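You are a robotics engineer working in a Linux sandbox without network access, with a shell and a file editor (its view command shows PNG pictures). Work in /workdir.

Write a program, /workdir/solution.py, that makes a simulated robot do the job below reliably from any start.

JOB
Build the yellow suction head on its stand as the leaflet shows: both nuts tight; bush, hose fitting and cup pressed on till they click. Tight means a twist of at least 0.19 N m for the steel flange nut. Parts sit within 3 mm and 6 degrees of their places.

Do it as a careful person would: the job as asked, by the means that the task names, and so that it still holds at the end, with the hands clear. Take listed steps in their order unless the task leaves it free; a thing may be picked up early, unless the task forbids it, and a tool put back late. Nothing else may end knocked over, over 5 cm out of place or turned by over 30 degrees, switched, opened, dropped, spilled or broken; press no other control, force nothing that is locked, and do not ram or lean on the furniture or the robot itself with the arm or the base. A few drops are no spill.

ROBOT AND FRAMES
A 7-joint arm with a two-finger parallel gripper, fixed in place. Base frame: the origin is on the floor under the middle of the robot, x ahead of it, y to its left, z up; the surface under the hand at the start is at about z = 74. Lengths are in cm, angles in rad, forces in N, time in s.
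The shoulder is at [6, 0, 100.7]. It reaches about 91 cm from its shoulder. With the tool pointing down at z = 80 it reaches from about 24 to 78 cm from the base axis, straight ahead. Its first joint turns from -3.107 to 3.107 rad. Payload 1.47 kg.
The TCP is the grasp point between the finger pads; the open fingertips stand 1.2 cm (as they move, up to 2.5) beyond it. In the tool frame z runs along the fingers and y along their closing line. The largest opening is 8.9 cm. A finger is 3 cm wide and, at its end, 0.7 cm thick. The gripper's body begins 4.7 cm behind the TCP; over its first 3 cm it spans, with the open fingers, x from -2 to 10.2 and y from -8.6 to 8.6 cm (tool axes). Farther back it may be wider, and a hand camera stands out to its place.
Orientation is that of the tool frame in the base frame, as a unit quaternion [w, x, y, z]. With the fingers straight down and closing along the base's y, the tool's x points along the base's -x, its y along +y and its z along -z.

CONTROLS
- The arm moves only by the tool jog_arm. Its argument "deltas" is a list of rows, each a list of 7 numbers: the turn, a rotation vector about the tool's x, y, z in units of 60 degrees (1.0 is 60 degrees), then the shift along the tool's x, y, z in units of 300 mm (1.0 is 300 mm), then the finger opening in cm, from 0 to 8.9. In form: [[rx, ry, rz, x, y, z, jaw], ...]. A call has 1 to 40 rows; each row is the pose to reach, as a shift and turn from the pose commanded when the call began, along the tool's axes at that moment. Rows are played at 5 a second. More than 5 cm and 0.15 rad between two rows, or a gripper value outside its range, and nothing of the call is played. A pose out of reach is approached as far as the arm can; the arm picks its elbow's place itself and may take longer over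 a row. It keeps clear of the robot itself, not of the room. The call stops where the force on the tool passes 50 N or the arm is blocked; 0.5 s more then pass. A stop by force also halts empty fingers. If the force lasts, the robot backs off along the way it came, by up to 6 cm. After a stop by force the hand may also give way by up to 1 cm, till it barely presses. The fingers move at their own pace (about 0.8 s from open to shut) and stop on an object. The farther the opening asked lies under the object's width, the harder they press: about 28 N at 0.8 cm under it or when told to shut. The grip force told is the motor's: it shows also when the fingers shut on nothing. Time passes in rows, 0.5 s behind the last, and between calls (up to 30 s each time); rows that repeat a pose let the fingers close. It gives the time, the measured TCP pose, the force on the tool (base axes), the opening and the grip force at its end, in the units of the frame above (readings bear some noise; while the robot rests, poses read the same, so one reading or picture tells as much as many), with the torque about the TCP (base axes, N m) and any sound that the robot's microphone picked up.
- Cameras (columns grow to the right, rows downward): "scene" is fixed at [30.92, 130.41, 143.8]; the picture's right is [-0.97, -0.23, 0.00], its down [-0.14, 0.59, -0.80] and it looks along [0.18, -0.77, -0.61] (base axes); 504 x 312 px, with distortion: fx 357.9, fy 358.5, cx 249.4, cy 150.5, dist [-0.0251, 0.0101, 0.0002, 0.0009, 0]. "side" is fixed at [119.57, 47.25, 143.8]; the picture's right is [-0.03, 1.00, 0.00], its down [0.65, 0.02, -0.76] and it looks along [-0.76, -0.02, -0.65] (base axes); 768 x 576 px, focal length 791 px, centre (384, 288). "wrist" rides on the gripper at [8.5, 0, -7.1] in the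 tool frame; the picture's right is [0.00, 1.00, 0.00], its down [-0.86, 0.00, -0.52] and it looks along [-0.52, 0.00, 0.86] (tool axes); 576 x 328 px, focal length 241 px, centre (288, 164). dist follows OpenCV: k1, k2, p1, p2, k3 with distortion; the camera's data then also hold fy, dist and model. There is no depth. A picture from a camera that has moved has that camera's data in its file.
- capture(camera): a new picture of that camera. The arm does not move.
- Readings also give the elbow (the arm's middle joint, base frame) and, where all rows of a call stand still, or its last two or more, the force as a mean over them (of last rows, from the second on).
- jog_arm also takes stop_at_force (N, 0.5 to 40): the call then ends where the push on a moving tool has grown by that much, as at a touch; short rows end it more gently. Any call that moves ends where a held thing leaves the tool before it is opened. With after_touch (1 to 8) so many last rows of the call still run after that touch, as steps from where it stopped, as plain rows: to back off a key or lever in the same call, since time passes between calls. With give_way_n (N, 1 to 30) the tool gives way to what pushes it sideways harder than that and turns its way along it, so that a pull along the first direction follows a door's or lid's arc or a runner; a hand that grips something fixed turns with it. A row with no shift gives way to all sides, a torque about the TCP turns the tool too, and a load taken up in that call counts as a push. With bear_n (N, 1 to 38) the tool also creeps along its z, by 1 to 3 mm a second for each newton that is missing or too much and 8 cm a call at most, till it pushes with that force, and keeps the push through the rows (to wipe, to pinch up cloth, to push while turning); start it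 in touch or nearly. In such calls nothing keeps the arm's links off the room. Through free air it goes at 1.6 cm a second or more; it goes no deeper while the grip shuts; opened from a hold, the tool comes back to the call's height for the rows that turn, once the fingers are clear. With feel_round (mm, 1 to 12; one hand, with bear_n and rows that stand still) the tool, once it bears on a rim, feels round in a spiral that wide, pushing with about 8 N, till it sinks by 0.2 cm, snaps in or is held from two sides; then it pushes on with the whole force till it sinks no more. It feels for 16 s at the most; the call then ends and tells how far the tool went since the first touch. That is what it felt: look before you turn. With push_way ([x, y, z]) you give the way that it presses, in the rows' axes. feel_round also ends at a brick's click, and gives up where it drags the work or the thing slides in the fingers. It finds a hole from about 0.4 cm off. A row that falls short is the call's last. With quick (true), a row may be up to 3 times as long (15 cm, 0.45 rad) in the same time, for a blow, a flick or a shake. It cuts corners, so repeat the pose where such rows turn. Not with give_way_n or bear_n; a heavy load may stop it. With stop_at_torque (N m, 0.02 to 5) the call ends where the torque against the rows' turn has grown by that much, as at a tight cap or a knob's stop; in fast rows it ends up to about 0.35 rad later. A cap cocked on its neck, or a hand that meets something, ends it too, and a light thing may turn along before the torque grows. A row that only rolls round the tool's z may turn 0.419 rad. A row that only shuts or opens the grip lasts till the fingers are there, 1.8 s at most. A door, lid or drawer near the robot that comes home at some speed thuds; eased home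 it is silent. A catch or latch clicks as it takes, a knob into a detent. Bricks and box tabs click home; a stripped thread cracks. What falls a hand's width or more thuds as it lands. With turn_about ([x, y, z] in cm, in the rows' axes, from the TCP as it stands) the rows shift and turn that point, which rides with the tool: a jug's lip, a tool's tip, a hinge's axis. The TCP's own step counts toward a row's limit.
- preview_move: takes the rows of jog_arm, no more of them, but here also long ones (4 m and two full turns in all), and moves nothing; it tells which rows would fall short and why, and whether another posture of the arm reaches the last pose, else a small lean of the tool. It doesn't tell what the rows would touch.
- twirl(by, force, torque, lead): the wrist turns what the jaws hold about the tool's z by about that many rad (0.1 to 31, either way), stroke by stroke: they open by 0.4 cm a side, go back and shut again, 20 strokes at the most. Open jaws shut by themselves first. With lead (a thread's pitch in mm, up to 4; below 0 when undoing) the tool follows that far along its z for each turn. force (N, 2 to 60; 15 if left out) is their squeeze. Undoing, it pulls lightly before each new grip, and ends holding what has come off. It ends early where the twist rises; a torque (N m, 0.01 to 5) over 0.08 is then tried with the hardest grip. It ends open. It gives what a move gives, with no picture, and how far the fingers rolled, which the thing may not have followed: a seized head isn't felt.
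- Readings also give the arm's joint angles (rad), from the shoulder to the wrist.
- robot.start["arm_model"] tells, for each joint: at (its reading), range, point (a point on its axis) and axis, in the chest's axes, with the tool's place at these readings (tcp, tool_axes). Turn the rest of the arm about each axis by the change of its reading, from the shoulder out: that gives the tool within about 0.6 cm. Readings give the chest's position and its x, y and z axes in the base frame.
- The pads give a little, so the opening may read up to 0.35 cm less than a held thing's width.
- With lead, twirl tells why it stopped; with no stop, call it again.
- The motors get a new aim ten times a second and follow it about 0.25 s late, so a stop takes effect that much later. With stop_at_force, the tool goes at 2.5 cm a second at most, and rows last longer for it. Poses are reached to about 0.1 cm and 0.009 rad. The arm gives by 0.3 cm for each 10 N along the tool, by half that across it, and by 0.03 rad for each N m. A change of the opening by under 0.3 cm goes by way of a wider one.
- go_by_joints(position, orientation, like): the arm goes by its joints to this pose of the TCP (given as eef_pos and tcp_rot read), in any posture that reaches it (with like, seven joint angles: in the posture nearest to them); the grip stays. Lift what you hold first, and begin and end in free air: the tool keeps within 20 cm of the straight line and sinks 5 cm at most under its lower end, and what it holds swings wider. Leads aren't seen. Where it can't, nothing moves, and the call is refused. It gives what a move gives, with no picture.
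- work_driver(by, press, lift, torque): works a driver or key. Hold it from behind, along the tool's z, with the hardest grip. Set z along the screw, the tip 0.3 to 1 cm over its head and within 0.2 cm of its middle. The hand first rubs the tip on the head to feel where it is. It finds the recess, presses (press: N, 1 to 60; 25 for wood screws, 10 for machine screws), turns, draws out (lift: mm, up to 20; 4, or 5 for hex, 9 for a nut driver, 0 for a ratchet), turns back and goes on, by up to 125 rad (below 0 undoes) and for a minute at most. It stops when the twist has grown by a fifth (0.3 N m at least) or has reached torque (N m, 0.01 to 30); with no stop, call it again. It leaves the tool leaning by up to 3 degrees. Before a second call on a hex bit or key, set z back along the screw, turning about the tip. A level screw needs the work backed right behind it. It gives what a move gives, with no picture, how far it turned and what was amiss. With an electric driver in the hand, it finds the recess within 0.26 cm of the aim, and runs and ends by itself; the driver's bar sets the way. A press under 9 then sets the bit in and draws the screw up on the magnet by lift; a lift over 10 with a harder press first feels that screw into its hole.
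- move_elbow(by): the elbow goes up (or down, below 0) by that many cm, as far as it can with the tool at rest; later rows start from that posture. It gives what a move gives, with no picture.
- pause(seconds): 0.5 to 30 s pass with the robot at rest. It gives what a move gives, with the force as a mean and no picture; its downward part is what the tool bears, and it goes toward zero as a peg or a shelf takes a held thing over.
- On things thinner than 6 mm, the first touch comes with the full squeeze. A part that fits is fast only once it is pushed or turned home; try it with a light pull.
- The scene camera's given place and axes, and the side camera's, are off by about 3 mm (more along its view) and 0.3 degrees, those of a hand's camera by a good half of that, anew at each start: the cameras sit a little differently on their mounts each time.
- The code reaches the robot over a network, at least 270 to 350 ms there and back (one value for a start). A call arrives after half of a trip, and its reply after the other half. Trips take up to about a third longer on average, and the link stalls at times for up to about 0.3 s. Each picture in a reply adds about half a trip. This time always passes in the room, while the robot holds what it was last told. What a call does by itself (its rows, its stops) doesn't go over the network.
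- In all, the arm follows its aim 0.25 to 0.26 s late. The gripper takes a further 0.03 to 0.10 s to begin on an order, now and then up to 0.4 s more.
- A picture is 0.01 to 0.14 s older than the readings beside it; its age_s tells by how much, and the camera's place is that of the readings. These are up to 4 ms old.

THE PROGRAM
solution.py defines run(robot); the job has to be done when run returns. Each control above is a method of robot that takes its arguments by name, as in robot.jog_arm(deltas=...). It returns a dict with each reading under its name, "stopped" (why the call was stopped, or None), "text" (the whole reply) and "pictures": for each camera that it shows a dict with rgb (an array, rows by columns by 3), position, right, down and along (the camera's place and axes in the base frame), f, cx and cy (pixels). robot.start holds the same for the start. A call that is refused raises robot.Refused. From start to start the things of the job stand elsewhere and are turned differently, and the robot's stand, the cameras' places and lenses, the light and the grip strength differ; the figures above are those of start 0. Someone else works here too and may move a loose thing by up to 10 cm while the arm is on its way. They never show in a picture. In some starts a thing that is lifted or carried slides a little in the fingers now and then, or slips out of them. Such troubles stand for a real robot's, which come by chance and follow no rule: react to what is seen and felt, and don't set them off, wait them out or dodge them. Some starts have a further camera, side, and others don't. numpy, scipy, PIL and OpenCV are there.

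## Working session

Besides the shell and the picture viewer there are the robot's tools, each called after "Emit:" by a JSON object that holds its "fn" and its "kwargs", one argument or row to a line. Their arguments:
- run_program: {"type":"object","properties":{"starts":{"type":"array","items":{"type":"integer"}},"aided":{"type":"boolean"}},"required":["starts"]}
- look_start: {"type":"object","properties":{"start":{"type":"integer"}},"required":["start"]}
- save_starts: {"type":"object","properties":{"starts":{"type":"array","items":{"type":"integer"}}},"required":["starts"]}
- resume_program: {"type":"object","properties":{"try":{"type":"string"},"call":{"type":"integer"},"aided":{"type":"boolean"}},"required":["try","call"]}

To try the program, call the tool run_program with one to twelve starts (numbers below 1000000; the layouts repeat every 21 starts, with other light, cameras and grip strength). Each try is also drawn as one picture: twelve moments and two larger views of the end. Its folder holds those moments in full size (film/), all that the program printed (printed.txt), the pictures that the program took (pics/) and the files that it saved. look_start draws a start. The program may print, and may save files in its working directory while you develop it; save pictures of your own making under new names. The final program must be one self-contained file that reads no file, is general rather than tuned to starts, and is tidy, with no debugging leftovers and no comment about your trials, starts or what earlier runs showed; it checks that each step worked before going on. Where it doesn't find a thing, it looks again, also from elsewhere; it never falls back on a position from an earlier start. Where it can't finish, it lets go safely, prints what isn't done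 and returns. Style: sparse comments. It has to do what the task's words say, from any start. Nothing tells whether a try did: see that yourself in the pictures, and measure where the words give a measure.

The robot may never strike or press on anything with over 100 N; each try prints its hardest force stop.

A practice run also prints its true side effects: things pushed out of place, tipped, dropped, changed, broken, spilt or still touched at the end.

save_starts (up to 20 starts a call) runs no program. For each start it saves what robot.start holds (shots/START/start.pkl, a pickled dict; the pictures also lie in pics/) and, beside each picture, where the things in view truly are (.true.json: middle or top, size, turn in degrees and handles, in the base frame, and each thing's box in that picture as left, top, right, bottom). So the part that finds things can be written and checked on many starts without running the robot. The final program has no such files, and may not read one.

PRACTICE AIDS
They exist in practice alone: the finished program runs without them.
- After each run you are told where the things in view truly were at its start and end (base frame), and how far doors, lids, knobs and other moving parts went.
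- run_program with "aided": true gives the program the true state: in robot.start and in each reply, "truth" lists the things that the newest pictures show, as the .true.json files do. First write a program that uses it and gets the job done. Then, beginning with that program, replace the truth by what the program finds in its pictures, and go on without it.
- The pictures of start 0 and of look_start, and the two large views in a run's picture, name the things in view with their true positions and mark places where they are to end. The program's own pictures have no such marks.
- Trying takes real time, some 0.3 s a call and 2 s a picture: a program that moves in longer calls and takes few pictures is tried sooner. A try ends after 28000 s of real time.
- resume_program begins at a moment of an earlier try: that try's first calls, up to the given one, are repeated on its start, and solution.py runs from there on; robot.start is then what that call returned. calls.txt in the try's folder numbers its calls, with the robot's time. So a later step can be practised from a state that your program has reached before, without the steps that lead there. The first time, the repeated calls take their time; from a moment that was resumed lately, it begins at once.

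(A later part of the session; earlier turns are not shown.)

```bash
cd /workdir && cat src/c_find.py
```

```text
def stepped(bore, *steps):
    z = -sum(height for _, height in steps) / 2
    section = [(bore, z)]
    for radius, height in steps:
        section += [(radius, z), (radius, z + height)]
        z += height
    return section + [(bore, z)]


class Kind:
    """A part: its shape, the tilts at which it rests, and the stretch of its axis that is gripped.

    same: the turns about its axis that leave it the same. across: those at which it can be gripped.
    """

    def __init__(self, name, shape, width, grip, rests=(0,), colour="grey", same=range(0, 360, 15),
                 across=(0,)):
        self.name, self.shape, self.width, self.grip, self.colour = name, shape, width, grip, colour
        self.rests, self.same, self.across = np.radians(rests), np.radians(same), np.radians(across)
        self.flat = isinstance(shape, Plate)


# The stand's frame: origin on the board under the flange's middle, x the way the head points.
STUDS = ((0.0, -2.5), (0.0, 2.5))
FITTING_HOLE, BUSH_HOLE = (6.8, 0.0), (11.5, 0.0)
TABLE, BASE_TOP, FLANGE_TOP, DISC_TOP, ARM_TOP, STUD_TOP = -0.8, 1.2, 5.0, 5.8, 6.8, 7.8
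TABLE_EDGE = -13.6
HOLDERS = ((18.8, 1.8, 1.2, 2.2), (24.8, 1.8, 1.1, 1.2))

DISC = Kind("flange disc", Plate([(0, 0, 3.39)], 0.78, [(*xy, 0.32) for xy in STUDS], 0.15),
            6.8, (-0.8, 0), same=(0, 180), across=range(0, 360, 15))
ARM = Kind("suction arm", Plate([(0, 0, 3.7), (*BUSH_HOLE, 1.6)], 0.95, [(*xy, 0.32) for xy in STUDS]
                                + [(*FITTING_HOLE, 0.41), (*BUSH_HOLE, 0.71)]),
           7.4, (-1.0, 0), same=(0,), across=(0, -8, 8, 172, 180, 188))
NUT = Kind("flange nut", Turned(stepped(0.3, (0.75, 0.5), (1.17, 0.9))),
           2.35, (-0.2, 0.7), (0, 52, 90, 180))
FITTING = Kind("hose fitting", Turned(stepped(0, (0.39, 0.9), (0.8, 1.6), (0.69, 0.4))[:-1]
                                      + [(0.3, 1.45), (0.3, 0.3), (0, 0.3)]),
               1.6, (-0.55, 1.05), (0, 90, 180), "blue")
BUSH = Kind("guide bush", Turned(stepped(0.42, (0.68, 0.9), (1.1, 1.1))),
            2.25, (-0.1, 1.0), (0, 65, 90, 180), "brass")
STEM = Kind("cup stem", Hexed(stepped(0, (0.39, 2.1), (0.78, 1.4), (0.28, 0.75))),
            1.72, (0, 1.4), (0, 79, 90))
CUP = Kind("suction cup", Turned([(0.3, -1.1), (0.78, -1.1), (0.78, -0.2), (1.08, 0.05), (0.7, 0.3),
                                  (1.24, 1.08), (0.3, 0.2)]), 2.5, (0.4, 1.4), (0, 78, 180))

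BASE = Plate(oblong(-4.97, 13.97, -4.77, 4.77, 0.1), 1.1)
BOARD = Plate(oblong(-16.2, 27.8, -12.2, 7.8, 1.4), 0.7, spacing=0.8)
FLANGE = Turned(stepped(0, (3.57, 0.9)), 0.15)
STUD = Turned(stepped(0, (0.3, 2.8)))
STAND = ([(BASE, (0, 0, 1.15)), (FLANGE, (0, 0, 4.5)), (BOARD, (0, 0, -0.05))]
         + [(STUD, (*xy, 6.4)) for xy in STUDS]
         + [(Turned(stepped(0.45, (r, h))), (x, y, h / 2)) for x, y, r, h in HOLDERS])
WORK_AREA = (-19.0, 40.0, -13.4, 22.0)


def block(x0, x1, y0, y1, top, foot=-9.0):
    return [(x0 + x1) / 2, (y0 + y1) / 2, (x1 - x0) / 2, (y1 - y0) / 2, 0, foot, top]


def post(x, y, radius, top, foot=-9.0):
    return [x, y, 0, 0, radius, foot, top]


SURFACES = [block(-80, 90, TABLE_EDGE, 90, TABLE), block(-16.2, 27.8, -12.2, 7.8, 0),
            block(29.3, 75, -12.2, 7.8, 0), block(-5, 14, -4.8, 4.8, BASE_TOP),
            post(0, 0, 3.6, FLANGE_TOP, 4.0)]
RAILS = [block(-13.4, -11, 1.6, 2.4, 0.8), block(-14.2, -10.2, -8.4, -7.6, 0.8)]
LEAFLET = [block(-60, -18, -11.5 + 0.575 * (top - 0.6), 11, top) for top in np.arange(0, 23, 2.0)]
NEIGHBOURS = [block(-14, 14, 19.3, 70, 6.6), block(-30, 40, 36, 90, 14), block(13, 23, 18.4, 30, 0.9),
              block(31, 37.5, -12, 7, 1.6), block(37.5, 75, -12, 7, 5)]
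OBSTACLES = ([post(0, 0, 2.5, 4.0)] + [post(*xy, 0.3, STUD_TOP, 4.0) for xy in STUDS]
             + [post(*holder) for holder in HOLDERS] + RAILS + LEAFLET + NEIGHBOURS)


def distances(solids, points):
    """From each point to each solid; below zero inside."""
    x, y, half_x, half_y, radius, foot, top = np.array(solids, np.float32).T
    points = np.asarray(points, np.float32)
    dx, dy = abs(points[..., :1] - x) - half_x, abs(points[..., 1:2] - y) - half_y
    flat = np.sqrt(np.maximum(dx, 0) ** 2 + np.maximum(dy, 0) ** 2)
    flat += np.minimum(np.maximum(dx, dy), 0) - radius
    tall = np.maximum(foot - points[..., 2:], points[..., 2:] - top)
    outside = np.sqrt(np.maximum(flat, 0) ** 2 + np.maximum(tall, 0) ** 2)
    return outside + np.minimum(np.maximum(flat, tall), 0)


def distance_to(solids, points):
    return distances(solids, points).min(-1)


class Part:
    """Where a thing is, and how well the pictures bear that out."""

    def __init__(self, kind, axes, origin, merit=0.0):
        self.kind, self.axes, self.origin, self.merit = kind, axes, np.array(origin, float), merit
        self.shape, self.axis = kind.shape, axes[:, 2]
        self.tilt = between(self.axis, UP)
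        self.body = self.shape, self.axes, self.origin


class Bench:
    """The stand's frame and all that stands around it."""

    def __init__(self, yaw, origin):
        self.yaw, self.axes, self.origin = yaw, yawed(yaw), np.array(origin, float)
        self.parts = []

    def world(self, *local):
        return self.origin + self.axes @ local

    def local(self, points):
        return (points - self.origin) @ self.axes

    def shifted(self, x):
        return Bench(self.yaw + x[3], self.origin + x[:3])

    def bodies(self):
        return [(shape, self.axes, self.world(*at)) for shape, at in STAND]

    def posts_of(self, part):
        at, axes = self.local(part.origin), self.axes.T @ part.axes
        if part.kind is DISC:
            return [post(*at[:2], 3.4, at[2], at[2] - 0.8)]
        if part.kind is ARM:
            return [post(*(at + axes[:, 0] * 11.5 * s)[:2], 3.7 - 2.1 * s, at[2], at[2] - 1.0)
                    for s in np.linspace(0, 1, 9)]
        shape = part.shape
        low, high = at[2] - shape.drop(part.axis), at[2] + shape.drop(-part.axis)
        return [post(*(at + axes[:, 2] * z)[:2], shape.radius, high, low)
                for z in (0.6 * shape.low, 0.6 * shape.high)]

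    def surfaces(self):
        return SURFACES + [p for part in self.parts if part.kind.flat for p in self.posts_of(part)]

    def solids(self, but=()):
        return SURFACES + OBSTACLES + [p for part in self.parts if part not in but
                                       for p in self.posts_of(part)]

    def gap_under(self, part):
        skin = self.local(part.shape.skin @ part.axes.T + part.origin)
        return float(distance_to(self.surfaces() + RAILS, skin).min())

    def plausible(self, part):
        """Near 1 for a part that rests on something, less for one that floats or is sunk in."""
        at = self.local(part.origin)
        if part.kind in (STEM, FITTING) and any(apart(at, holder) < 0.5 for holder in HOLDERS):
            return 1.0
        off = max(abs(self.gap_under(part)) - 0.15, 0)
        return (1 if part.tilt < 0.25 else 0.93) / (1 + (off / 0.4) ** 2)

    def grounded(self, part):
        """The part at the height of what it rests on, if that is about where it shows."""
        gap = self.gap_under(part)
        return Part(part.kind, part.axes, part.origin - (abs(gap) < 0.22) * gap * UP, part.merit)

    def near(self, point, within=2.0):
        return [part for part in self.parts if np.linalg.norm(part.origin - point) < within]

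    def in_sight(self, eye, point, but=()):
        ray = point + np.arange(1.5, 16, 0.7)[:, None] * unit(eye - point)
        solids = [s for s in self.solids(but) if s[4] != 0.3]
        return distance_to(solids, self.local(ray)).min() > 0.45

    def seeing(self, views, point, but=(), most=6):
        around = point + np.array([[0.6, 0.6, 0], [-0.6, 0.6, 0], [0.6, -0.6, 0], [-0.6, -0.6, 0]])
        good = [v for v in views if v.shows(around).all() and self.in_sight(v.eye, point, but)]
        return sorted(good, key=lambda v: np.linalg.norm(v.eye - point))[:most]


def plan_grid(x0, x1, y0, y1, z, step):
    x, y = np.meshgrid(np.arange(x0, x1, step), np.arange(y0, y1, step))
    return np.dstack([x, y, np.full(x.shape, z)])


def level_bodies(bodies, x):
    """The bodies, shifted by x[:3] and turned by x[3] about the first one's origin."""
    spin, pivot = yawed(x[3]), bodies[0][2]
    return [(shape, spin @ axes, pivot + x[:3] + spin @ (origin - pivot))
            for shape, axes, origin in bodies]


def find_stand(view, board_z):
    """Looks for the stand's dark base with the round flange on it."""
    step = 0.25
    grid = plan_grid(view.eye[0] - 50, view.eye[0] + 50, view.eye[1] - 50, view.eye[1] + 50,
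                     board_z + 1, step)
    grey = np.log(view.read(view.rgb, view.project(grid)).mean(2) + 25)
    grey = np.where(view.shows(grid), grey, np.median(grey[view.shows(grid)])).astype(np.float32)
    patch = plan_grid(-13, 13.1, -13, 13.1, 0, step)
    guesses = []
    for yaw in np.radians(np.arange(0, 180, 4)):
        x, y = abs(patch @ yawed(yaw)).transpose(2, 0, 1)[:2]
        inner = (x < 9.5) & (y < 4.8)
        outer = (x < 11) & (y < 6.3) & ~inner
        inner &= (x > 8) | (y > 3.3)
        contrast = cv2.filter2D(grey, -1, (outer / outer.sum() - inner / inner.sum()).astype(np.float32))
        for _ in range(3):
            _, best, _, cell = cv2.minMaxLoc(contrast)
            guesses.append((best, yaw, grid[cell[1], cell[0]]))
            cv2.circle(contrast, cell, 25, 0, -1)
    tried, found = [], []
    for _, yaw, middle in sorted(guesses, key=lambda g: -g[0]):
        if len(tried) < 6 and all(apart(middle, other) > 5 for other in tried):
            tried.append(middle)
            for way in (yaw, yaw + np.pi):
                guess = Bench(way, middle - yawed(way) @ [4.5, 0, 1])
                bench = guess.shifted(refine([view], lambda x: guess.shifted(x).bodies()[:3], np.zeros(4),
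                                             [1, 1, 0.5, 0.05], (6, 4, 3, 2, 1.5)))
                stand, board = support([view], bench.bodies()[:2]), support([view], bench.bodies()[2:3])
                found.append((min(stand, board + 0.1), bench))
    merit, bench = max(found, key=lambda f: f[0])
    return bench if merit > 0.33 and view.shows(bench.world(4.5, 0, 1)) else None


def calibrate(views, bench, mount):
    """Fits the stand, the flat parts and the camera's mount to all pictures at once."""
    groups = [bench.bodies()] + [[part.body] for part in bench.parts]

    def build(x):
        return [body for k, group in enumerate(groups) for body in level_bodies(group, x[4 * k:])]

    spread = [0.4, 0.4, 0.4, 0.02] * len(groups) + [0.2, 0.2, 0.4, 0.004, 0.004, 0.004]
    reaches = (3, 2, 1.5, 1.5) if bench.parts else (6, 5, 4, 3, 3, 2, 1.5)
    x = refine(views, build, np.r_[np.zeros(4 * len(groups)), mount], spread, reaches, True)
    fitted = bench.shifted(x)
    fitted.parts = [Part(part.kind, *body[1:], part.merit)
                    for part, body in zip(bench.parts, build(x)[len(STAND):])]
    return fitted, x[-6:]


def fit_plate(views, part, reaches=(4, 3, 2, 1.5, 1.5), rise=0.1, lean=0.004):
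    def build(x):
        return [(part.shape, part.axes @ turn(x[3:]), part.origin + x[:3])]

    body = build(refine(views, build, np.zeros(6), [0.5, 0.5, rise, lean, lean, 0.15], reaches))[0]
    return Part(part.kind, *body[1:], support(views, [body]))


def sweep(view, body, shifts, blur=1.2):
    """The edge support of a body at each of many shifts, and its outline's length."""
    if not hasattr(view, "soft"):
        view.soft = cv2.GaussianBlur(view.edges, (0, 0), blur)
    _, pixels, normals, lengths = view.trace(*body)
    moved = view.project(body[2] + shifts) - view.project(body[2])
    values = view.read(view.soft, pixels + moved[:, None]).reshape(len(shifts), -1)
    return values @ (doubled(normals) * lengths[:, None]).ravel(), lengths.sum()


def find_plate(views, bench, kind):
    """Searches the work area for the disc or the arm, lying flat."""
    step, found, plate = 0.25, [], kind.shape
    heights = (1.8, 1.0, 0.2) if kind is ARM else (0.8, 0.0, 1.8)
    yaws = np.radians(np.arange(0, 360, 3)) if kind is ARM else [0.0]
    for height in heights:
        grid = plan_grid(WORK_AREA[0], WORK_AREA[1], WORK_AREA[2], WORK_AREA[3], height, step)
        points = grid @ bench.axes.T + bench.origin
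        shown = np.array([v.shows(points) for v in views])
        plans = sum(v.read(v.rgb, v.project(points)) * s[..., None] for v, s in zip(views, shown))
        plan = cv2.GaussianBlur((plans / np.maximum(shown.sum(0), 1)[..., None]).astype(np.float32), (0, 0), 0.8)
        gx, gy = (cv2.Scharr(plan, -1, *d, scale=1 / 32) for d in ((1, 0), (0, 1)))
        xx, yy, xy = (gx ** 2).mean(2), (gy ** 2).mean(2), (gx * gy).mean(2)
        edges = np.dstack([xx - yy, 2 * xy]) / (xx + yy + 5.0 ** 2)[..., None]
        guesses = []
        for yaw in yaws:
            cells = np.round(plate.rim @ yawed(yaw).T / step).astype(int)
            half = abs(cells).max()
            mask = np.zeros((2 * half + 1, 2 * half + 1, 2), np.float32)
            mask[cells[:, 1] + half, cells[:, 0] + half] = -doubled((plate.along @ yawed(yaw).T)[:, :2])
            score = sum(cv2.filter2D(edges[..., k], -1, mask[..., k], borderType=0) for k in (0, 1))
            score[np.hypot(grid[..., 0], grid[..., 1]) < 6] = 0
            _, best, _, cell = cv2.minMaxLoc(score)
            guesses.append((best, yaw, points[cell[1], cell[0]]))
        _, yaw, at = max(guesses, key=lambda g: g[0])
        near = bench.seeing(views, at, bench.parts)
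        if not near:
            continue
        part = fit_plate(near, Part(kind, yawed(bench.yaw + yaw), at), rise=0.3)
        if part.merit < 0.55:
            leans = [turn(lean * way) for way in np.eye(3)[:2] for lean in (-0.2, -0.1, 0.1, 0.2)]
            part = max([part] + [fit_plate(near, Part(kind, part.axes @ lean, part.origin), rise=0.4, lean=0.05)
                                 for lean in leans], key=lambda p: p.merit)
        if kind is DISC:
            turns = [Part(DISC, part.axes @ yawed(a), part.origin) for a in np.radians(np.arange(0, 180, 3))]
            part = fit_plate(near, max(turns, key=lambda p: support(near, [p.body])), (2, 1.5, 1.5))
        found.append(part)
    best = max(found, key=lambda p: p.merit, default=None)
    return best if best and best.merit > 0.4 else None


def colours_at(views, part):
    """The shares of brass, blue, dark and overexposed pixels on a part."""
    low, high = min(part.kind.grip[0], 0), part.shape.high if part.kind is FITTING else part.kind.grip[1]
    high = min(high, part.shape.high)
    cloud = np.vstack([ring(0.6 * part.shape.radius, z, 0.3)[0] for z in np.linspace(low, high, 5)])
    samples = [[1, 1, 1, 0]]
    for view in views:
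        at = view.project(cloud @ part.axes.T + part.origin)
        pixels = view.read(view.rgb, at)[view.read(view.free, at) > 0]
        samples.append(np.c_[pixels / view.white, pixels[:, :2].min(1) > 240])
    red, _, blue, glare = np.vstack(samples).T
    return (np.mean((blue < 0.33 * red) & (red > 0.25)), np.mean(blue > 1.5 * red + 0.08),
            np.mean(np.maximum(red, blue) < 0.33), np.mean(glare))


def rate(views, part):
    """How well the pictures bear a small part out."""
    brass, blue, dark, glare = colours_at(views, part)
    fits = {"brass": brass > 0.25 - 0.22 * glare, "blue": blue > 0.04 or (dark > 0.5 and part.tilt > 1),
            "grey": brass < 0.3 and blue < 0.08}[part.kind.colour]
    length = np.mean([v.trace(*part.body)[3].sum() * np.linalg.norm(v.eye - part.origin) / v.f
                      for v in views])
    return support(views, [part.body]) * (length / 15) ** 0.3 * (1 if fits else 0.4)


def fit_part(views, part, reaches=(3, 2, 1.5, 1.5), rise=0.15, lean=0.1):
    def build(x):
        return [(part.shape, part.axes @ turn(x[3:]), part.origin + x[:3])]

    spin = 0.1 if part.kind is STEM else 0.001
    body = build(refine(views, build, np.zeros(6), [0.3, 0.3, rise, lean, lean, spin], reaches))[0]
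    fitted = Part(part.kind, *body[1:])
    fitted.merit = rate(views, fitted)
    return fitted


def at_rest(part):
    """The part at the resting tilt that it is nearest to, if it is near one."""
    rest = min(part.kind.rests, key=lambda tilt: abs(tilt - part.tilt))
    if abs(rest - part.tilt) > (0.04 if part.kind.flat else 0.15 if np.sin(rest) < 0.1 else 0.07):
        return part
    level = turn(unit(swing(UP, part.axis)) * (rest - part.tilt))
    return Part(part.kind, level @ part.axes, part.origin, part.merit)


def fit_again(views, part):
    if part.kind.flat:
        return at_rest(fit_plate(views, part, (3, 2, 1.5, 1.5), lean=0.03))
    part = at_rest(fit_part(views, part))
    return at_rest(fit_part(views, part, (2, 1.5), lean=0.005))


def fit_held(view, part, tool):
    """Follows a part that may have slid or swung between the pads.

    A small part's shift along the line of sight doesn't show. What shows is taken for a slide
    downward if it is much, and for a level shift if it is little.
    """
    kind, closing = part.kind, tool[:, 1]
    pivot = part.origin + np.mean(kind.grip) * part.axis
    across = unit(np.cross(closing, pivot - view.eye))
    sight = np.cross(closing, across)

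    def build(x, spin):
        lean = turn(closing * x[2] + np.cross(closing, part.axis) * x[3])
        origin = pivot + lean @ (part.origin - pivot) + x[0] * across + x[1] * sight
        return [(part.shape, lean @ part.axes @ yawed(spin + x[4]), origin)]

    sideways = {CUP: (0, -0.26, 0.26), STEM: (0, -0.13, 0.13)}.get(kind, (0,))
    spread = ([0.1, 0.15, 0.05, 0.01, 0.02] if kind.flat
              else [0.1, 1e-3, 0.05, 0.05 if kind is CUP else 1e-3, 1e-3])
    tips = np.array([0, -1, 1, -2, 2]) * (0.06 if kind.flat else 0.15)
    fits = [(refine([view], partial(build, spin=spin), [far, 0, tip, side, 0], spread,
                    (5, 3, 2, 1.5, 1.5)), spin)
            for far, tip, side, spin in product((0, -0.25, 0.25, -0.55, 0.55), tips, sideways,
                                                part.shape.spins[::2])]
    x, spin = max(fits, key=lambda f: support([view], build(*f)) - abs(f[0]) @ [0.1, 0.1, 0.3, 0.3, 0])
    merit = support([view], build(x, spin))
    if not kind.flat:
        x[1] = x[0] * sight[2] * across[2] / (across[2] ** 2 + 0.05 if abs(x[0]) > 0.14 else -sight[2] ** 2 - 0.05)
    return Part(kind, *build(x, 0)[0][1:], merit)


def follow(views, bench):
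    """The stand is loose and may have been nudged."""
    def build(x):
        return bench.shifted(x).bodies()[:2]

    fits = [refine(views, build, [x, y, 0, 0], [0.15, 0.15, 0.002, 0.02], (4, 3, 2, 1.5, 1.5))
            for x in (0, -0.35, 0.35) for y in (0, -0.35, 0.35)]
    best = max(fits, key=lambda x: support(views, build(x)) - 0.05 * np.linalg.norm(x))
    return best * (np.linalg.norm(best * [1, 1, 0, 8]) > 0.12)


def recognise(views, bench, spot, kinds, span=1.2):
    """The best pose of each kind of part resting near a spot, best first."""
    at, surfaces = bench.local(spot), bench.surfaces()
    blocking = surfaces + OBSTACLES
    feet = np.vstack([plan_grid(at[0] - span, at[0] + span, at[1] - span, at[1] + span, top, 0.15)
                      .reshape(-1, 3) for top in sorted({round(s[6], 2) for s in surfaces})])
    feet = feet[(distance_to(surfaces, feet - 0.1 * UP) < 0.2) & (distance_to(blocking, feet + 0.6 * UP) > 0.3)]
    shifts = feet @ bench.axes.T + bench.origin - spot
    found = []
    for kind in kinds:
        guesses = [(9.0, Part(kind, yawed(spin), bench.world(x, y, h - kind.grip[0])))
                   for x, y, _, h in HOLDERS for spin in kind.shape.spins[::2]
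                   if kind in (STEM, FITTING) and apart(at, (x, y)) < 2 * span]
        for tilt in kind.rests if len(feet) else ():
            scores = []
            yaws = np.radians(np.arange(0, 360, 8 if kind is STEM else 15))
            for yaw in yaws if np.sin(tilt) > 0.1 else kind.shape.spins:
                axes = tilted(yaw, tilt)
                origin = spot + shifts.mean(0) + kind.shape.drop(axes[:, 2]) * UP
                sums = [sweep(v, (kind.shape, axes, origin), shifts - shifts.mean(0)) for v in views]
                score = sum(s for s, _ in sums) / sum(n for _, n in sums)
                scores.append((score.max(), Part(kind, axes, origin + shifts[score.argmax()] - shifts.mean(0))))
            guesses += sorted(scores, key=lambda g: -g[0])[:2]
        guesses = [g for _, g in sorted(guesses, key=lambda g: -g[0])[:4]]
        if guesses:
            fitted = [fit_part(views, g, (4, 3, 2, 1.5, 1.5)) for g in guesses]
            for part in fitted:
                part.merit *= bench.plausible(part)
            found.append(max(fitted, key=lambda p: p.merit))
    return sorted(found, key=lambda p: -p.merit)


def likely_spots(views, bench, most=36):
    """Places where the pictures agree on edges that run all ways."""
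    step, maps, grids = 0.25, [], []
    for height in (0.0, 0.8, 1.8, ARM_TOP + 0.7):
        grid = plan_grid(*WORK_AREA[:2], WORK_AREA[2] - 0.5, WORK_AREA[3], height, step)
        points = grid @ bench.axes.T + bench.origin
        total, count = 0, 0
        for view in views:
            if not hasattr(view, "corners"):
                size = np.linalg.norm(view.edges, axis=2)
                blur = [cv2.GaussianBlur(x, (0, 0), 6) for x in (size ** 2, view.edges * size[..., None])]
                view.corners = blur[0] - np.linalg.norm(blur[1], axis=2)
            weight = view.shows(points) / np.linalg.norm(points - view.eye, axis=2) ** 4
            total = total + weight * np.sqrt(np.maximum(view.read(view.corners, view.project(points)), 0))
            count = count + weight
        borne = height < FLANGE_TOP or distance_to(bench.surfaces(), grid) < 1.0
        maps.append(borne * total / (count + 3e-7))
        grids.append(points)
    score, level = np.max(maps, axis=0).astype(np.float32), np.argmax(maps, axis=0)
    spots = []
    while len(spots) < most:
        _, best, _, cell = cv2.minMaxLoc(score)
        if best < 0.16:
            break
        spots.append(grids[level[cell[1], cell[0]]][cell[1], cell[0]])
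        cv2.circle(score, cell, 8, 0, -1)
    return spots


def possible_parts(views, bench, kinds):
    """All that might be a small part, the likeliest first."""
    options, spots = [], likely_spots(views, bench)
    if any(part.kind is ARM and bench.local(part.origin)[2] > FLANGE_TOP for part in bench.parts):
        spots += [bench.world(x, y, BASE_TOP + 0.5) for x in (4, 6.2, 8.4, 10.6, 12.8) for y in (-2.2, 0, 2.2)]
    for spot in spots:
        near = bench.seeing(views, spot + 0.5 * UP, most=4)
        if len(near) >= 2:
            options += recognise(near, bench, spot, kinds)
    return sorted((p for p in options if p.merit > 0.17), key=lambda p: -p.merit)


def choose_parts(options, wanted, known):
    """One place for each wanted kind, as far as the options go."""
    wanted, chosen = list(wanted), []
    for part in options:
        if part.kind in wanted and all(np.linalg.norm(part.origin - other.origin) > 1.9
                                       for other in chosen + known):
            wanted.remove(part.kind)
            chosen.append(part)
    return chosen
```

```bash
cd /workdir && cat src/d_hand.py src/e_plan.py
```

```text
OPEN = 8.9
NEAREST, FARTHEST = 15.0, 63.4  # The wrist's distance from the shoulder.
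BODY_BOXES = [((-2.1, 2.8), (-5, 5), (-8, -4.5)), ((-3.7, 3.7), (-5, 5), (-15, -8)),
              ((-5.7, -3.2), (-3.5, 3.5), (-11.6, -7.8)), ((7.4, 10.9), (-1.4, 1.4), (-9.7, -6.3)),
              ((3.5, 7.5), (-0.6, 0.6), (-12.5, -9)), ((-4.5, 4.5), (-4.5, 4.5), (-28, -15))]


def skin(box, spacing):
    points = box_points(box, spacing)
    return points[np.isclose(points[..., None], box).any((1, 2))]


BODY_POINTS = np.vstack([skin(box, 2.5) for box in BODY_BOXES])


def finger_points(opening):
    return np.vstack([skin(box, 0.8 if k % 5 < 2 else 1.6) for k, box in enumerate(finger_boxes(opening))])


class Hand:
    """Moves the tool and keeps the newest readings."""

    def __init__(self, robot):
        self.robot = robot
        model, chest = robot.start["arm_model"], np.array(robot.start["chest position"])
        frame = np.array(robot.start["chest axes"]).T
        self.zero, self.limits = np.array(model["at"]), np.array(model["range"])
        self.pivots = np.array(model["point"]) @ frame.T + chest
        self.hinges = unit(np.array(model["axis"]) @ frame.T)
        self.home = frame @ model["tcp"] + chest, frame @ np.array(model["tool_axes"]).T
        self.shoulder = self.pivots[1]
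        self.offset = np.zeros(3)  # From the arm's readings to the places that the camera gives.
        self.clicks = self.pops = 0
        self.note(robot.start)
        self.jaw = min(OPEN, self.width)

    def note(self, reply):
        self.stopped, self.width = reply["stopped"] or "", reply["width"]
        self.at, self.joints = reply["eef_pos"] + self.offset, np.array(reply["joint angles"])
        self.axes = Rotation.from_quat(np.roll(reply["tcp_rot"], -1)).as_matrix()
        self.listen(reply)

    def listen(self, reply):
        heard = str(reply.get("heard", ""))
        self.clicks += heard.count("snap") + heard.count("click")
        self.pops += heard.count("pop")

    def bearing(self, at):
        return heading(at - self.shoulder)

    def split(self, at, axes):
        """The tool's lean as a rotation vector, and its twist from straight outward."""
        lean = swing(-UP, axes[:, 2])
        return lean, wrap(heading(turn(-lean) @ axes[:, 0]) - self.bearing(at))

    def chain(self, angles):
        axes, shift, hinges, pivots = np.eye(3), np.zeros(3), [], []
        for spin, hinge, pivot in zip(turn(self.hinges * (angles - self.zero)[:, None]),
                                      self.hinges, self.pivots):
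            hinges.append(axes @ hinge)
            pivots.append(axes @ pivot + shift)
            axes, shift = axes @ spin, shift + axes @ (pivot - spin @ pivot)
        return axes @ self.home[0] + shift, axes @ self.home[1], np.array(hinges), np.array(pivots)

    def posture(self, at, axes):
        """Joint angles for a pose with the elbow up, or None."""
        angles = np.array([self.bearing(at), 0.4, 0, 1.8, 0, 0.8, -self.split(at, axes)[1]])
        for k in range(50):
            now, now_axes, hinges, pivots = self.chain(angles)
            error = np.r_[at - now, 30 * turn_of(axes @ now_axes.T)]
            if k > 10 and np.linalg.norm(error) < 0.05:
                return angles
            slopes = np.vstack([np.cross(hinges, now - pivots).T, 30 * hinges.T])
            inverse = slopes.T @ np.linalg.inv(slopes @ slopes.T + 4 * np.eye(6))
            ease = -angles * [0, 0, 0.3, 0, 0.1, 0, 0] * (k < 30)
            step = inverse @ (error - slopes @ ease) + ease
            angles = np.clip(angles + step / max(1, abs(step).max() / 0.3),
                             self.limits[:, 0] + 0.05, self.limits[:, 1] - 0.05)
        return None

    def wrist(self, at, axes):
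        """Roughly where the wrist is, from the shoulder."""
        out = at - 24.7 * axes[:, 2] - self.shoulder
        return out - 7.6 * unit(out - (out @ axes[:, 2]) * axes[:, 2])

    def within(self, at, axes, near=NEAREST, far=FARTHEST):
        """The nearest place at this height that the arm reaches."""
        for _ in range(30):
            wrist = self.wrist(at, axes)
            stretch = np.linalg.norm(wrist)
            if near - 0.05 < stretch < far + 0.05:
                break
            at = at + unit(wrist * [1, 1, 0]) * (np.clip(stretch, near, far) - stretch)
        return at

    def play(self, poses, jaw=None, **options):
        self.jaw = self.jaw if jaw is None else float(np.clip(jaw, 0, OPEN))
        for first in range(0, len(poses), 40):
            origin, frame = (self.at, self.axes) if first == 0 else poses[first - 1]
            rows = [[*(turn_of(frame.T @ axes) / (np.pi / 3)).tolist(),
                     *(frame.T @ (at - origin) / 30).tolist(), self.jaw]
                    for at, axes in poses[first:first + 40]]
            self.note(self.robot.jog_arm(deltas=rows, **options))
            if self.stopped:
                break

    def line(self, start, end, step, swing=0.11):
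        """Poses from start to end; the wrist takes the way round that its joint allows."""
        (lean0, twist0), (lean1, twist1) = self.split(*start), self.split(*end)
        sweep_angle = wrap(self.bearing(end[0]) - self.bearing(start[0])) + twist1 - twist0
        if between(start[1][:, 0], end[1][:, 0]) < 0.2:
            sweep_angle = wrap(sweep_angle)
        count = int(max(np.linalg.norm(end[0] - start[0]) / step,
                        (abs(sweep_angle) + np.linalg.norm(lean1 - lean0)) / swing)) + 1
        yaw = twist0 + self.bearing(start[0])
        return [(start[0] + s * (end[0] - start[0]),
                 turn(lean0 + s * (lean1 - lean0)) @ pointing(yaw + s * sweep_angle))
                for s in np.arange(1, count + 1) / count]

    def move(self, at, axes=None, step=1.0, jaw=None, **options):
        end = np.array(at, float), self.axes if axes is None else axes
        self.play(self.line((self.at, self.axes), end, step), jaw, **options)

    def settle(self, at, axes, within=0.04, tries=4, **options):
        for _ in range(tries):
            if np.linalg.norm(at - self.at) < within and np.linalg.norm(turn_of(self.axes.T @ axes)) < 0.007:
                break
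            self.move(self.at + 0.8 * (at - self.at), axes, **options)
            if self.stopped:
                break

    def raise_elbow(self):
        if abs(self.joints[2]) > 0.9:
            self.note(self.robot.move_elbow(by=10))

    def climb(self, height):
        """Goes up, turning as need be to keep the wrist's joints off their ends."""
        for _ in range(14):
            if self.at[2] > height - 1.5 or "force" in self.stopped:
                break
            eased = np.r_[self.joints[:4], np.clip(self.joints, *(self.limits + [0.3, -0.3]).T)[4:]]
            spin = turn_of(self.chain(self.joints)[1].T @ self.chain(eased)[1])
            shift = np.clip(self.within(self.at + 3 * UP, self.axes) - self.at, -3, 3)
            self.play([(self.at + s * shift, self.axes @ turn(s * spin)) for s in (0.25, 0.5, 0.75, 1)],
                      stop_at_force=10)

    def roll_to(self, angle):
        """Rolls about the tool's z till the last joint reads so."""
        by = (angle - self.joints[6]) * np.sign(self.hinges[6] @ self.home[1][:, 2])
        self.play([(self.at, self.axes @ yawed(roll))
                   for roll in np.linspace(0, by, int(abs(by) / 0.14) + 2)[1:]])

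    def unwind(self):
        if abs(self.joints[6]) > 2.0:
            self.roll_to(1.5 * np.sign(self.joints[6]))

    def grip(self, jaw, rows=3):
        self.play([(self.at, self.axes)] * rows, jaw)

    def bear(self, force, rows=5, **options):
        """Pushes straight down."""
        self.play([(self.at, self.axes)] * rows, bear_n=force, push_way=(-UP @ self.axes).tolist(),
                  **options)


class Hold:
    """How a part sits in the fingers: its axes and origin in the tool frame."""

    def __init__(self, kind, axes, origin, width, cost=0.0):
        self.kind, self.axes, self.origin = kind, axes, np.array(origin, float)
        self.width, self.cost = width, cost

    def pose(self, axes, origin):
        """The tool's pose that puts the part there."""
        tool = axes @ self.axes.T
        return origin - tool @ self.origin, tool

    def part(self, at, axes):
        return Part(self.kind, axes @ self.axes, at + axes @ self.origin)

    def points(self):
        return self.kind.shape.skin @ self.axes.T + self.origin


def holds_at(kind, across, pitch):
    """The ways to hold a part with the tool at this angle to it, the firmest first."""
    axes, tip, holds = pointing(across, pitch).T, fingertip(kind.width), []
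    stretch = np.linspace(*kind.grip, 21)
    for x in (0, -0.3, 0.3, -0.6, 0.6, -0.9, 0.9) if abs(pitch) > 0.1 else (0, -0.6, 0.6):
        for depth in (0.15, 0.25, 0.35, 0.5, 0.65, 0.8, 1.0):
            origin = [x, 0, tip - depth] - stretch[10] * axes[:, 2]
            touch = origin + stretch[:, None] * axes[:, 2]
            covered = np.mean((abs(touch[:, 0]) < 1.4) & (touch[:, 2] < tip - 0.05)) * np.ptp(stretch)
            if covered > 0.45:
                cost = 2 * max(0, 1.1 - covered) + 2 * max(0, 0.65 - depth) + 0.4 * abs(x) + 0.05 * depth
                holds.append(Hold(kind, axes, origin, kind.width, cost))
    return sorted(holds, key=lambda hold: hold.cost)


def pinches(kind, frame, tool):
    """Rough holds with the tool's axes so, if the part's outermost spots face each other there."""
    cloud = kind.shape.skin @ frame.T
    cloud = cloud[cloud[:, 2] > cloud[:, 2].min() + 0.3] @ tool
    left, right = (cloud[side * cloud[:, 1] > np.max(side * cloud[:, 1]) - 0.05] for side in (-1, 1))
    spans, width = right[:, None] - left, round(np.ptp(cloud[:, 1]), 1)
    skew = np.hypot(spans[..., 0], spans[..., 2]) / width
    if skew.min() > 0.3:
        return []
    middle = (left + spans / 2)[skew < skew.min() + 0.1].mean(0)
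    return [Hold(kind, tool.T @ frame, [x, 0, fingertip(width) - depth] - middle, width,
                 4 * skew.min() + 0.4 * abs(x) + 2 * (0.7 - depth))
            for depth in (0.7, 0.4, 0.2) for x in (0, -0.55, 0.55, -1.1, 1.1)]


@cache
def openings(width, flat=False):
    """How far the fingers may open around a part: the cost, the opening and the room they need."""
    shut = finger_points(width)
    return [(extra, width + gap, np.vstack([finger_points(width + gap), shut[shut[:, 2] > 1]]))
            for extra, gap in ((0, 1.2 if flat else 1.6), (0.5, 0.8))]


class Planner:
    """Finds poses and ways that the arm reaches and that keep clear of everything.

    The room under an overhang counts only with beneath.
    """

    def __init__(self, hand, bench, but=(), beneath=False):
        self.hand, self.bench = hand, bench
        self.solids = np.array(bench.solids(but))
        if not beneath:
            self.solids[:, 5] = -9
        self.postures = {}

    def brush_leaflet(self):
        """From now on the hand may nudge the leaflet's edge, which stands loose."""
        self.solids[self.solids[:, 0] == LEAFLET[0][0], 0] -= 3.0
        return self

    def gaps(self, points, at, axes, within=3.0):
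        """For each solid nearby, the least distance of the tool's points from it."""
        cloud = self.bench.local(points @ axes.T + at)
        low, high = cloud.min(0) - within, cloud.max(0) + within
        half = self.solids[:, 2:4] + self.solids[:, 4:5]
        near = ((self.solids[:, :2] + half > low[:2]) & (self.solids[:, :2] - half < high[:2])).all(1)
        near &= self.solids[:, 6] > low[2]
        if not near.any():
            return np.array([within])
        return distances(self.solids[near], cloud[cloud[:, 2] <= max(
            self.solids[near, 6].max() + within, cloud[:, 2].min())]).min(0)

    def effort(self, at, axes):
        """What a pose asks of the arm and the hand's body; infinite where they can't take it."""
        lean, twist = self.hand.split(at, axes)
        stretch = np.linalg.norm(self.hand.wrist(at + 1.5 * UP, axes))
        if not NEAREST < stretch < FARTHEST or abs(twist) > 2.7 or np.linalg.norm(lean) > 1.6:
            return np.inf
        gap = self.gaps(BODY_POINTS, at, axes).min()
        if gap < 0.7:
            return np.inf
        return (0.5 * lean @ lean + 0.05 * twist ** 2 + 0.4 * max(0, 2 - gap) ** 2
                + 0.05 * max(0, stretch - 61) ** 2 + 0.02 * max(0, 30 - stretch) ** 2)

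    def strain(self, at, axes):
        """The same for the arm's joints and links, which takes longer to tell."""
        key = (*np.round(at / 3), *np.round(axes.ravel(), 2))
        if key not in self.postures:
            angles, self.postures[key] = self.hand.posture(at, axes), np.inf
            if angles is not None and abs(angles[6]) < 2.85:
                pivots = self.hand.chain(angles)[3]
                links = np.linspace(pivots[3], pivots[5], 8)
                if distance_to(self.solids, self.bench.local(links)).min() > 8.5:
                    self.postures[key] = 0.3 * angles[4] ** 2 + 1.5 * max(0, 0.3 - angles[5])
        return self.postures[key]

    def squeeze(self, fingers, at, axes):
        """How near the fingers come to things."""
        gaps = self.gaps(fingers, at, axes, 0.7)
        return np.inf if gaps.min() < 0.1 else 2.5 * np.sum(np.maximum(0.6 - gaps, 0) ** 2)

    def options(self, hold, places):
        """The places (axes, origin, extra cost) that the arm can take a part to, the easiest first."""
        rated = [(self.effort(*hold.pose(axes, origin)) + extra, (axes, origin))
                 for axes, origin, extra in places]
        return sorted((option for option in rated if option[0] < np.inf), key=lambda option: option[0])

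    def best(self, hold, options, hands, bound):
        """The best of the places: its cost, the place and the fingers' opening."""
        best = bound, None, None
        for effort, place in options:
            if effort >= best[0]:
                break
            pose = hold.pose(*place)
            for extra, opening, fingers in hands:
                cost = effort + extra + self.squeeze(fingers, *pose)
                if cost < best[0] and cost + self.strain(*pose) < best[0]:
                    best = cost + self.strain(*pose), place, opening
        return best

    def transfer(self, part, places, bound=14.0):
        """The best way to take a part and set it at one of the places, or None."""
        kind, plan = part.kind, None
        hands = openings(kind.width, kind.flat)
        frame = part.axes if kind.flat else tilted(heading(part.axis), part.tilt)
        starts = [(frame @ yawed(spin), part.origin, 0) for spin in kind.same]
        pitches = np.radians(np.arange(-30, 31, 6) if kind.flat else np.arange(-172.5, 181, 7.5))
        for pitch in sorted(pitches, key=abs):
            for across in kind.across:
                holds = holds_at(kind, across, pitch)
                base = 0.5 * abs(pitch) + 0.3 * (pitch != 0)
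                if not holds or base + holds[0].cost >= bound:
                    continue
                takes = self.options(holds[0], starts)
                sets = self.options(holds[0], places) if takes else []
                for hold in holds if sets else ():
                    spent = base + hold.cost
                    take = self.best(hold, takes, hands, bound - spent - sets[0][0])
                    if take[1] is not None:
                        put = self.best(hold, sets, hands, bound - spent - take[0])
                        if put[1] is not None:
                            bound, plan = spent + take[0] + put[0], Plan(hold, *take[1:], *put[1:])
        return plan

    def way_out(self, beneath, hold, at, axes, opening):
        """The least level shift that brings the hand and the part out from under things, or None."""
        points = np.vstack([BODY_POINTS, finger_points(opening), hold.points() + 0.25 * UP @ axes])
        back = unit(np.cross(axes[:, 1], UP))
        for way in (back, -back):
            for far in np.arange(0, 8, 0.5):
                if far and beneath.gaps(points, at + far * way, axes).min() < 0.05:
                    break
                if self.gaps(points, at + far * way + 0.2 * UP, axes).min() > 0.1:
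                    return (far + 0.5) * way if far else np.zeros(3)
        return None

    def rescue(self, part, places):
        """Like transfer, with any hold that gets a small part out of a tight spot."""
        takes, beneath = [], Planner(self.hand, self.bench, [part], beneath=True)
        for yaw, pitch, roll in product(np.radians(np.arange(0, 360, 7.5)),
                                        np.radians([0, -10, 10, -20, 20, -35, 35, 48, 58]),
                                        np.radians([0, -7, 7, -15, 15])):
            frame = tilted(yaw if np.sin(part.tilt) < 0.1 else heading(part.axis), part.tilt)
            for hold in pinches(part.kind, frame, pointing(yaw, pitch) @ turn([roll, 0, 0])):
                options = beneath.options(hold, [(frame, part.origin, hold.cost)])
                cost, place, opening = beneath.best(hold, options, openings(hold.width), np.inf)
                aside = place and self.way_out(beneath, hold, *hold.pose(*place), opening)
                if aside is not None:
                    takes.append((cost + 0.3 * np.linalg.norm(aside), hold, place, opening, aside))
                if place or not options:
                    break
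        for _, hold, place, opening, aside in sorted(takes, key=lambda take: take[0])[:12]:
            _, *end = self.best(hold, self.options(hold, places), openings(hold.width), np.inf)
            if end[1]:
                return Plan(hold, place, opening, *end, aside)
        return None

    def view_pose(self, point, yaw, slant, ranges, opening):
        """A clear pose from which the camera sees a point, about so far off the vertical."""
        fingers = finger_points(opening)
        for distance in ranges:
            axes = pointing(yaw, np.radians(31 - slant))
            at = point - axes @ (LENS_AT + distance * LENS_AXES[:, 2])
            reached = self.hand.within(at, axes, 25, 62.5)
            if (apart(at, reached) < 0.3 * distance and self.effort(reached, axes) < np.inf
                    and self.gaps(fingers, reached, axes).min() > 1.5 and self.strain(reached, axes) < 2):
                return reached, axes
        return None

    def upright(self, at, opening):
        """The best axes for the tool to point straight down at this place."""
        hold = Hold(None, np.eye(3), np.zeros(3), opening)
        options = self.options(hold, [(pointing(yaw), at, 0) for yaw in np.radians(np.arange(0, 360, 15))])
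        place = self.best(hold, options, [(0, opening, finger_points(opening))], np.inf)[1]
        if place is None:
            raise Trouble("no room for the hand")
        return place[0]

    def route(self, at, axes, opening, load=None):
        """Up, over and down, as low as keeps clear."""
        hand = self.hand
        points = np.vstack([BODY_POINTS, finger_points(hand.width)[::2], finger_points(opening)[::2]]
                           + ([load.points()] if load else []))
        both = (hand.at, hand.axes), (at, axes)
        near = min([24.0] + [np.linalg.norm(hand.wrist(*pose)) for pose in both])
        for height in max(at[2], hand.at[2]) + np.arange(0, 31, 2.0):
            ends = [(hand.within(np.r_[p[:2], height], r, near), r) for p, r in both]
            over = [(hand.within(p, r, near), r) for p, r in hand.line(*ends, 2.2)]
            if all(self.gaps(points, *pose).min() > 1.4 for pose in ends[:1] + over):
                break
        poses = [(hand.at, hand.axes)]
        for pose in ends[:1] + over + [(at, axes)]:
            poses += hand.line(poses[-1], pose, 3.0 if pose[0][2] >= poses[-1][0][2] - 0.1 else 2.0, 0.13)
        return poses[1:]


class Plan:
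    """A hold, where the part is taken and set down, and the fingers' opening at each.

    A rough hold also has aside: from how far to the side the hand comes in.
    """

    def __init__(self, hold, start, open_at_start, end, open_at_end, aside=None):
        self.hold, self.start, self.end, self.rough = hold, start, end, aside is not None
        self.aside = aside if self.rough else np.zeros(3)
        self.open_at_start, self.open_at_end = open_at_start, open_at_end
```

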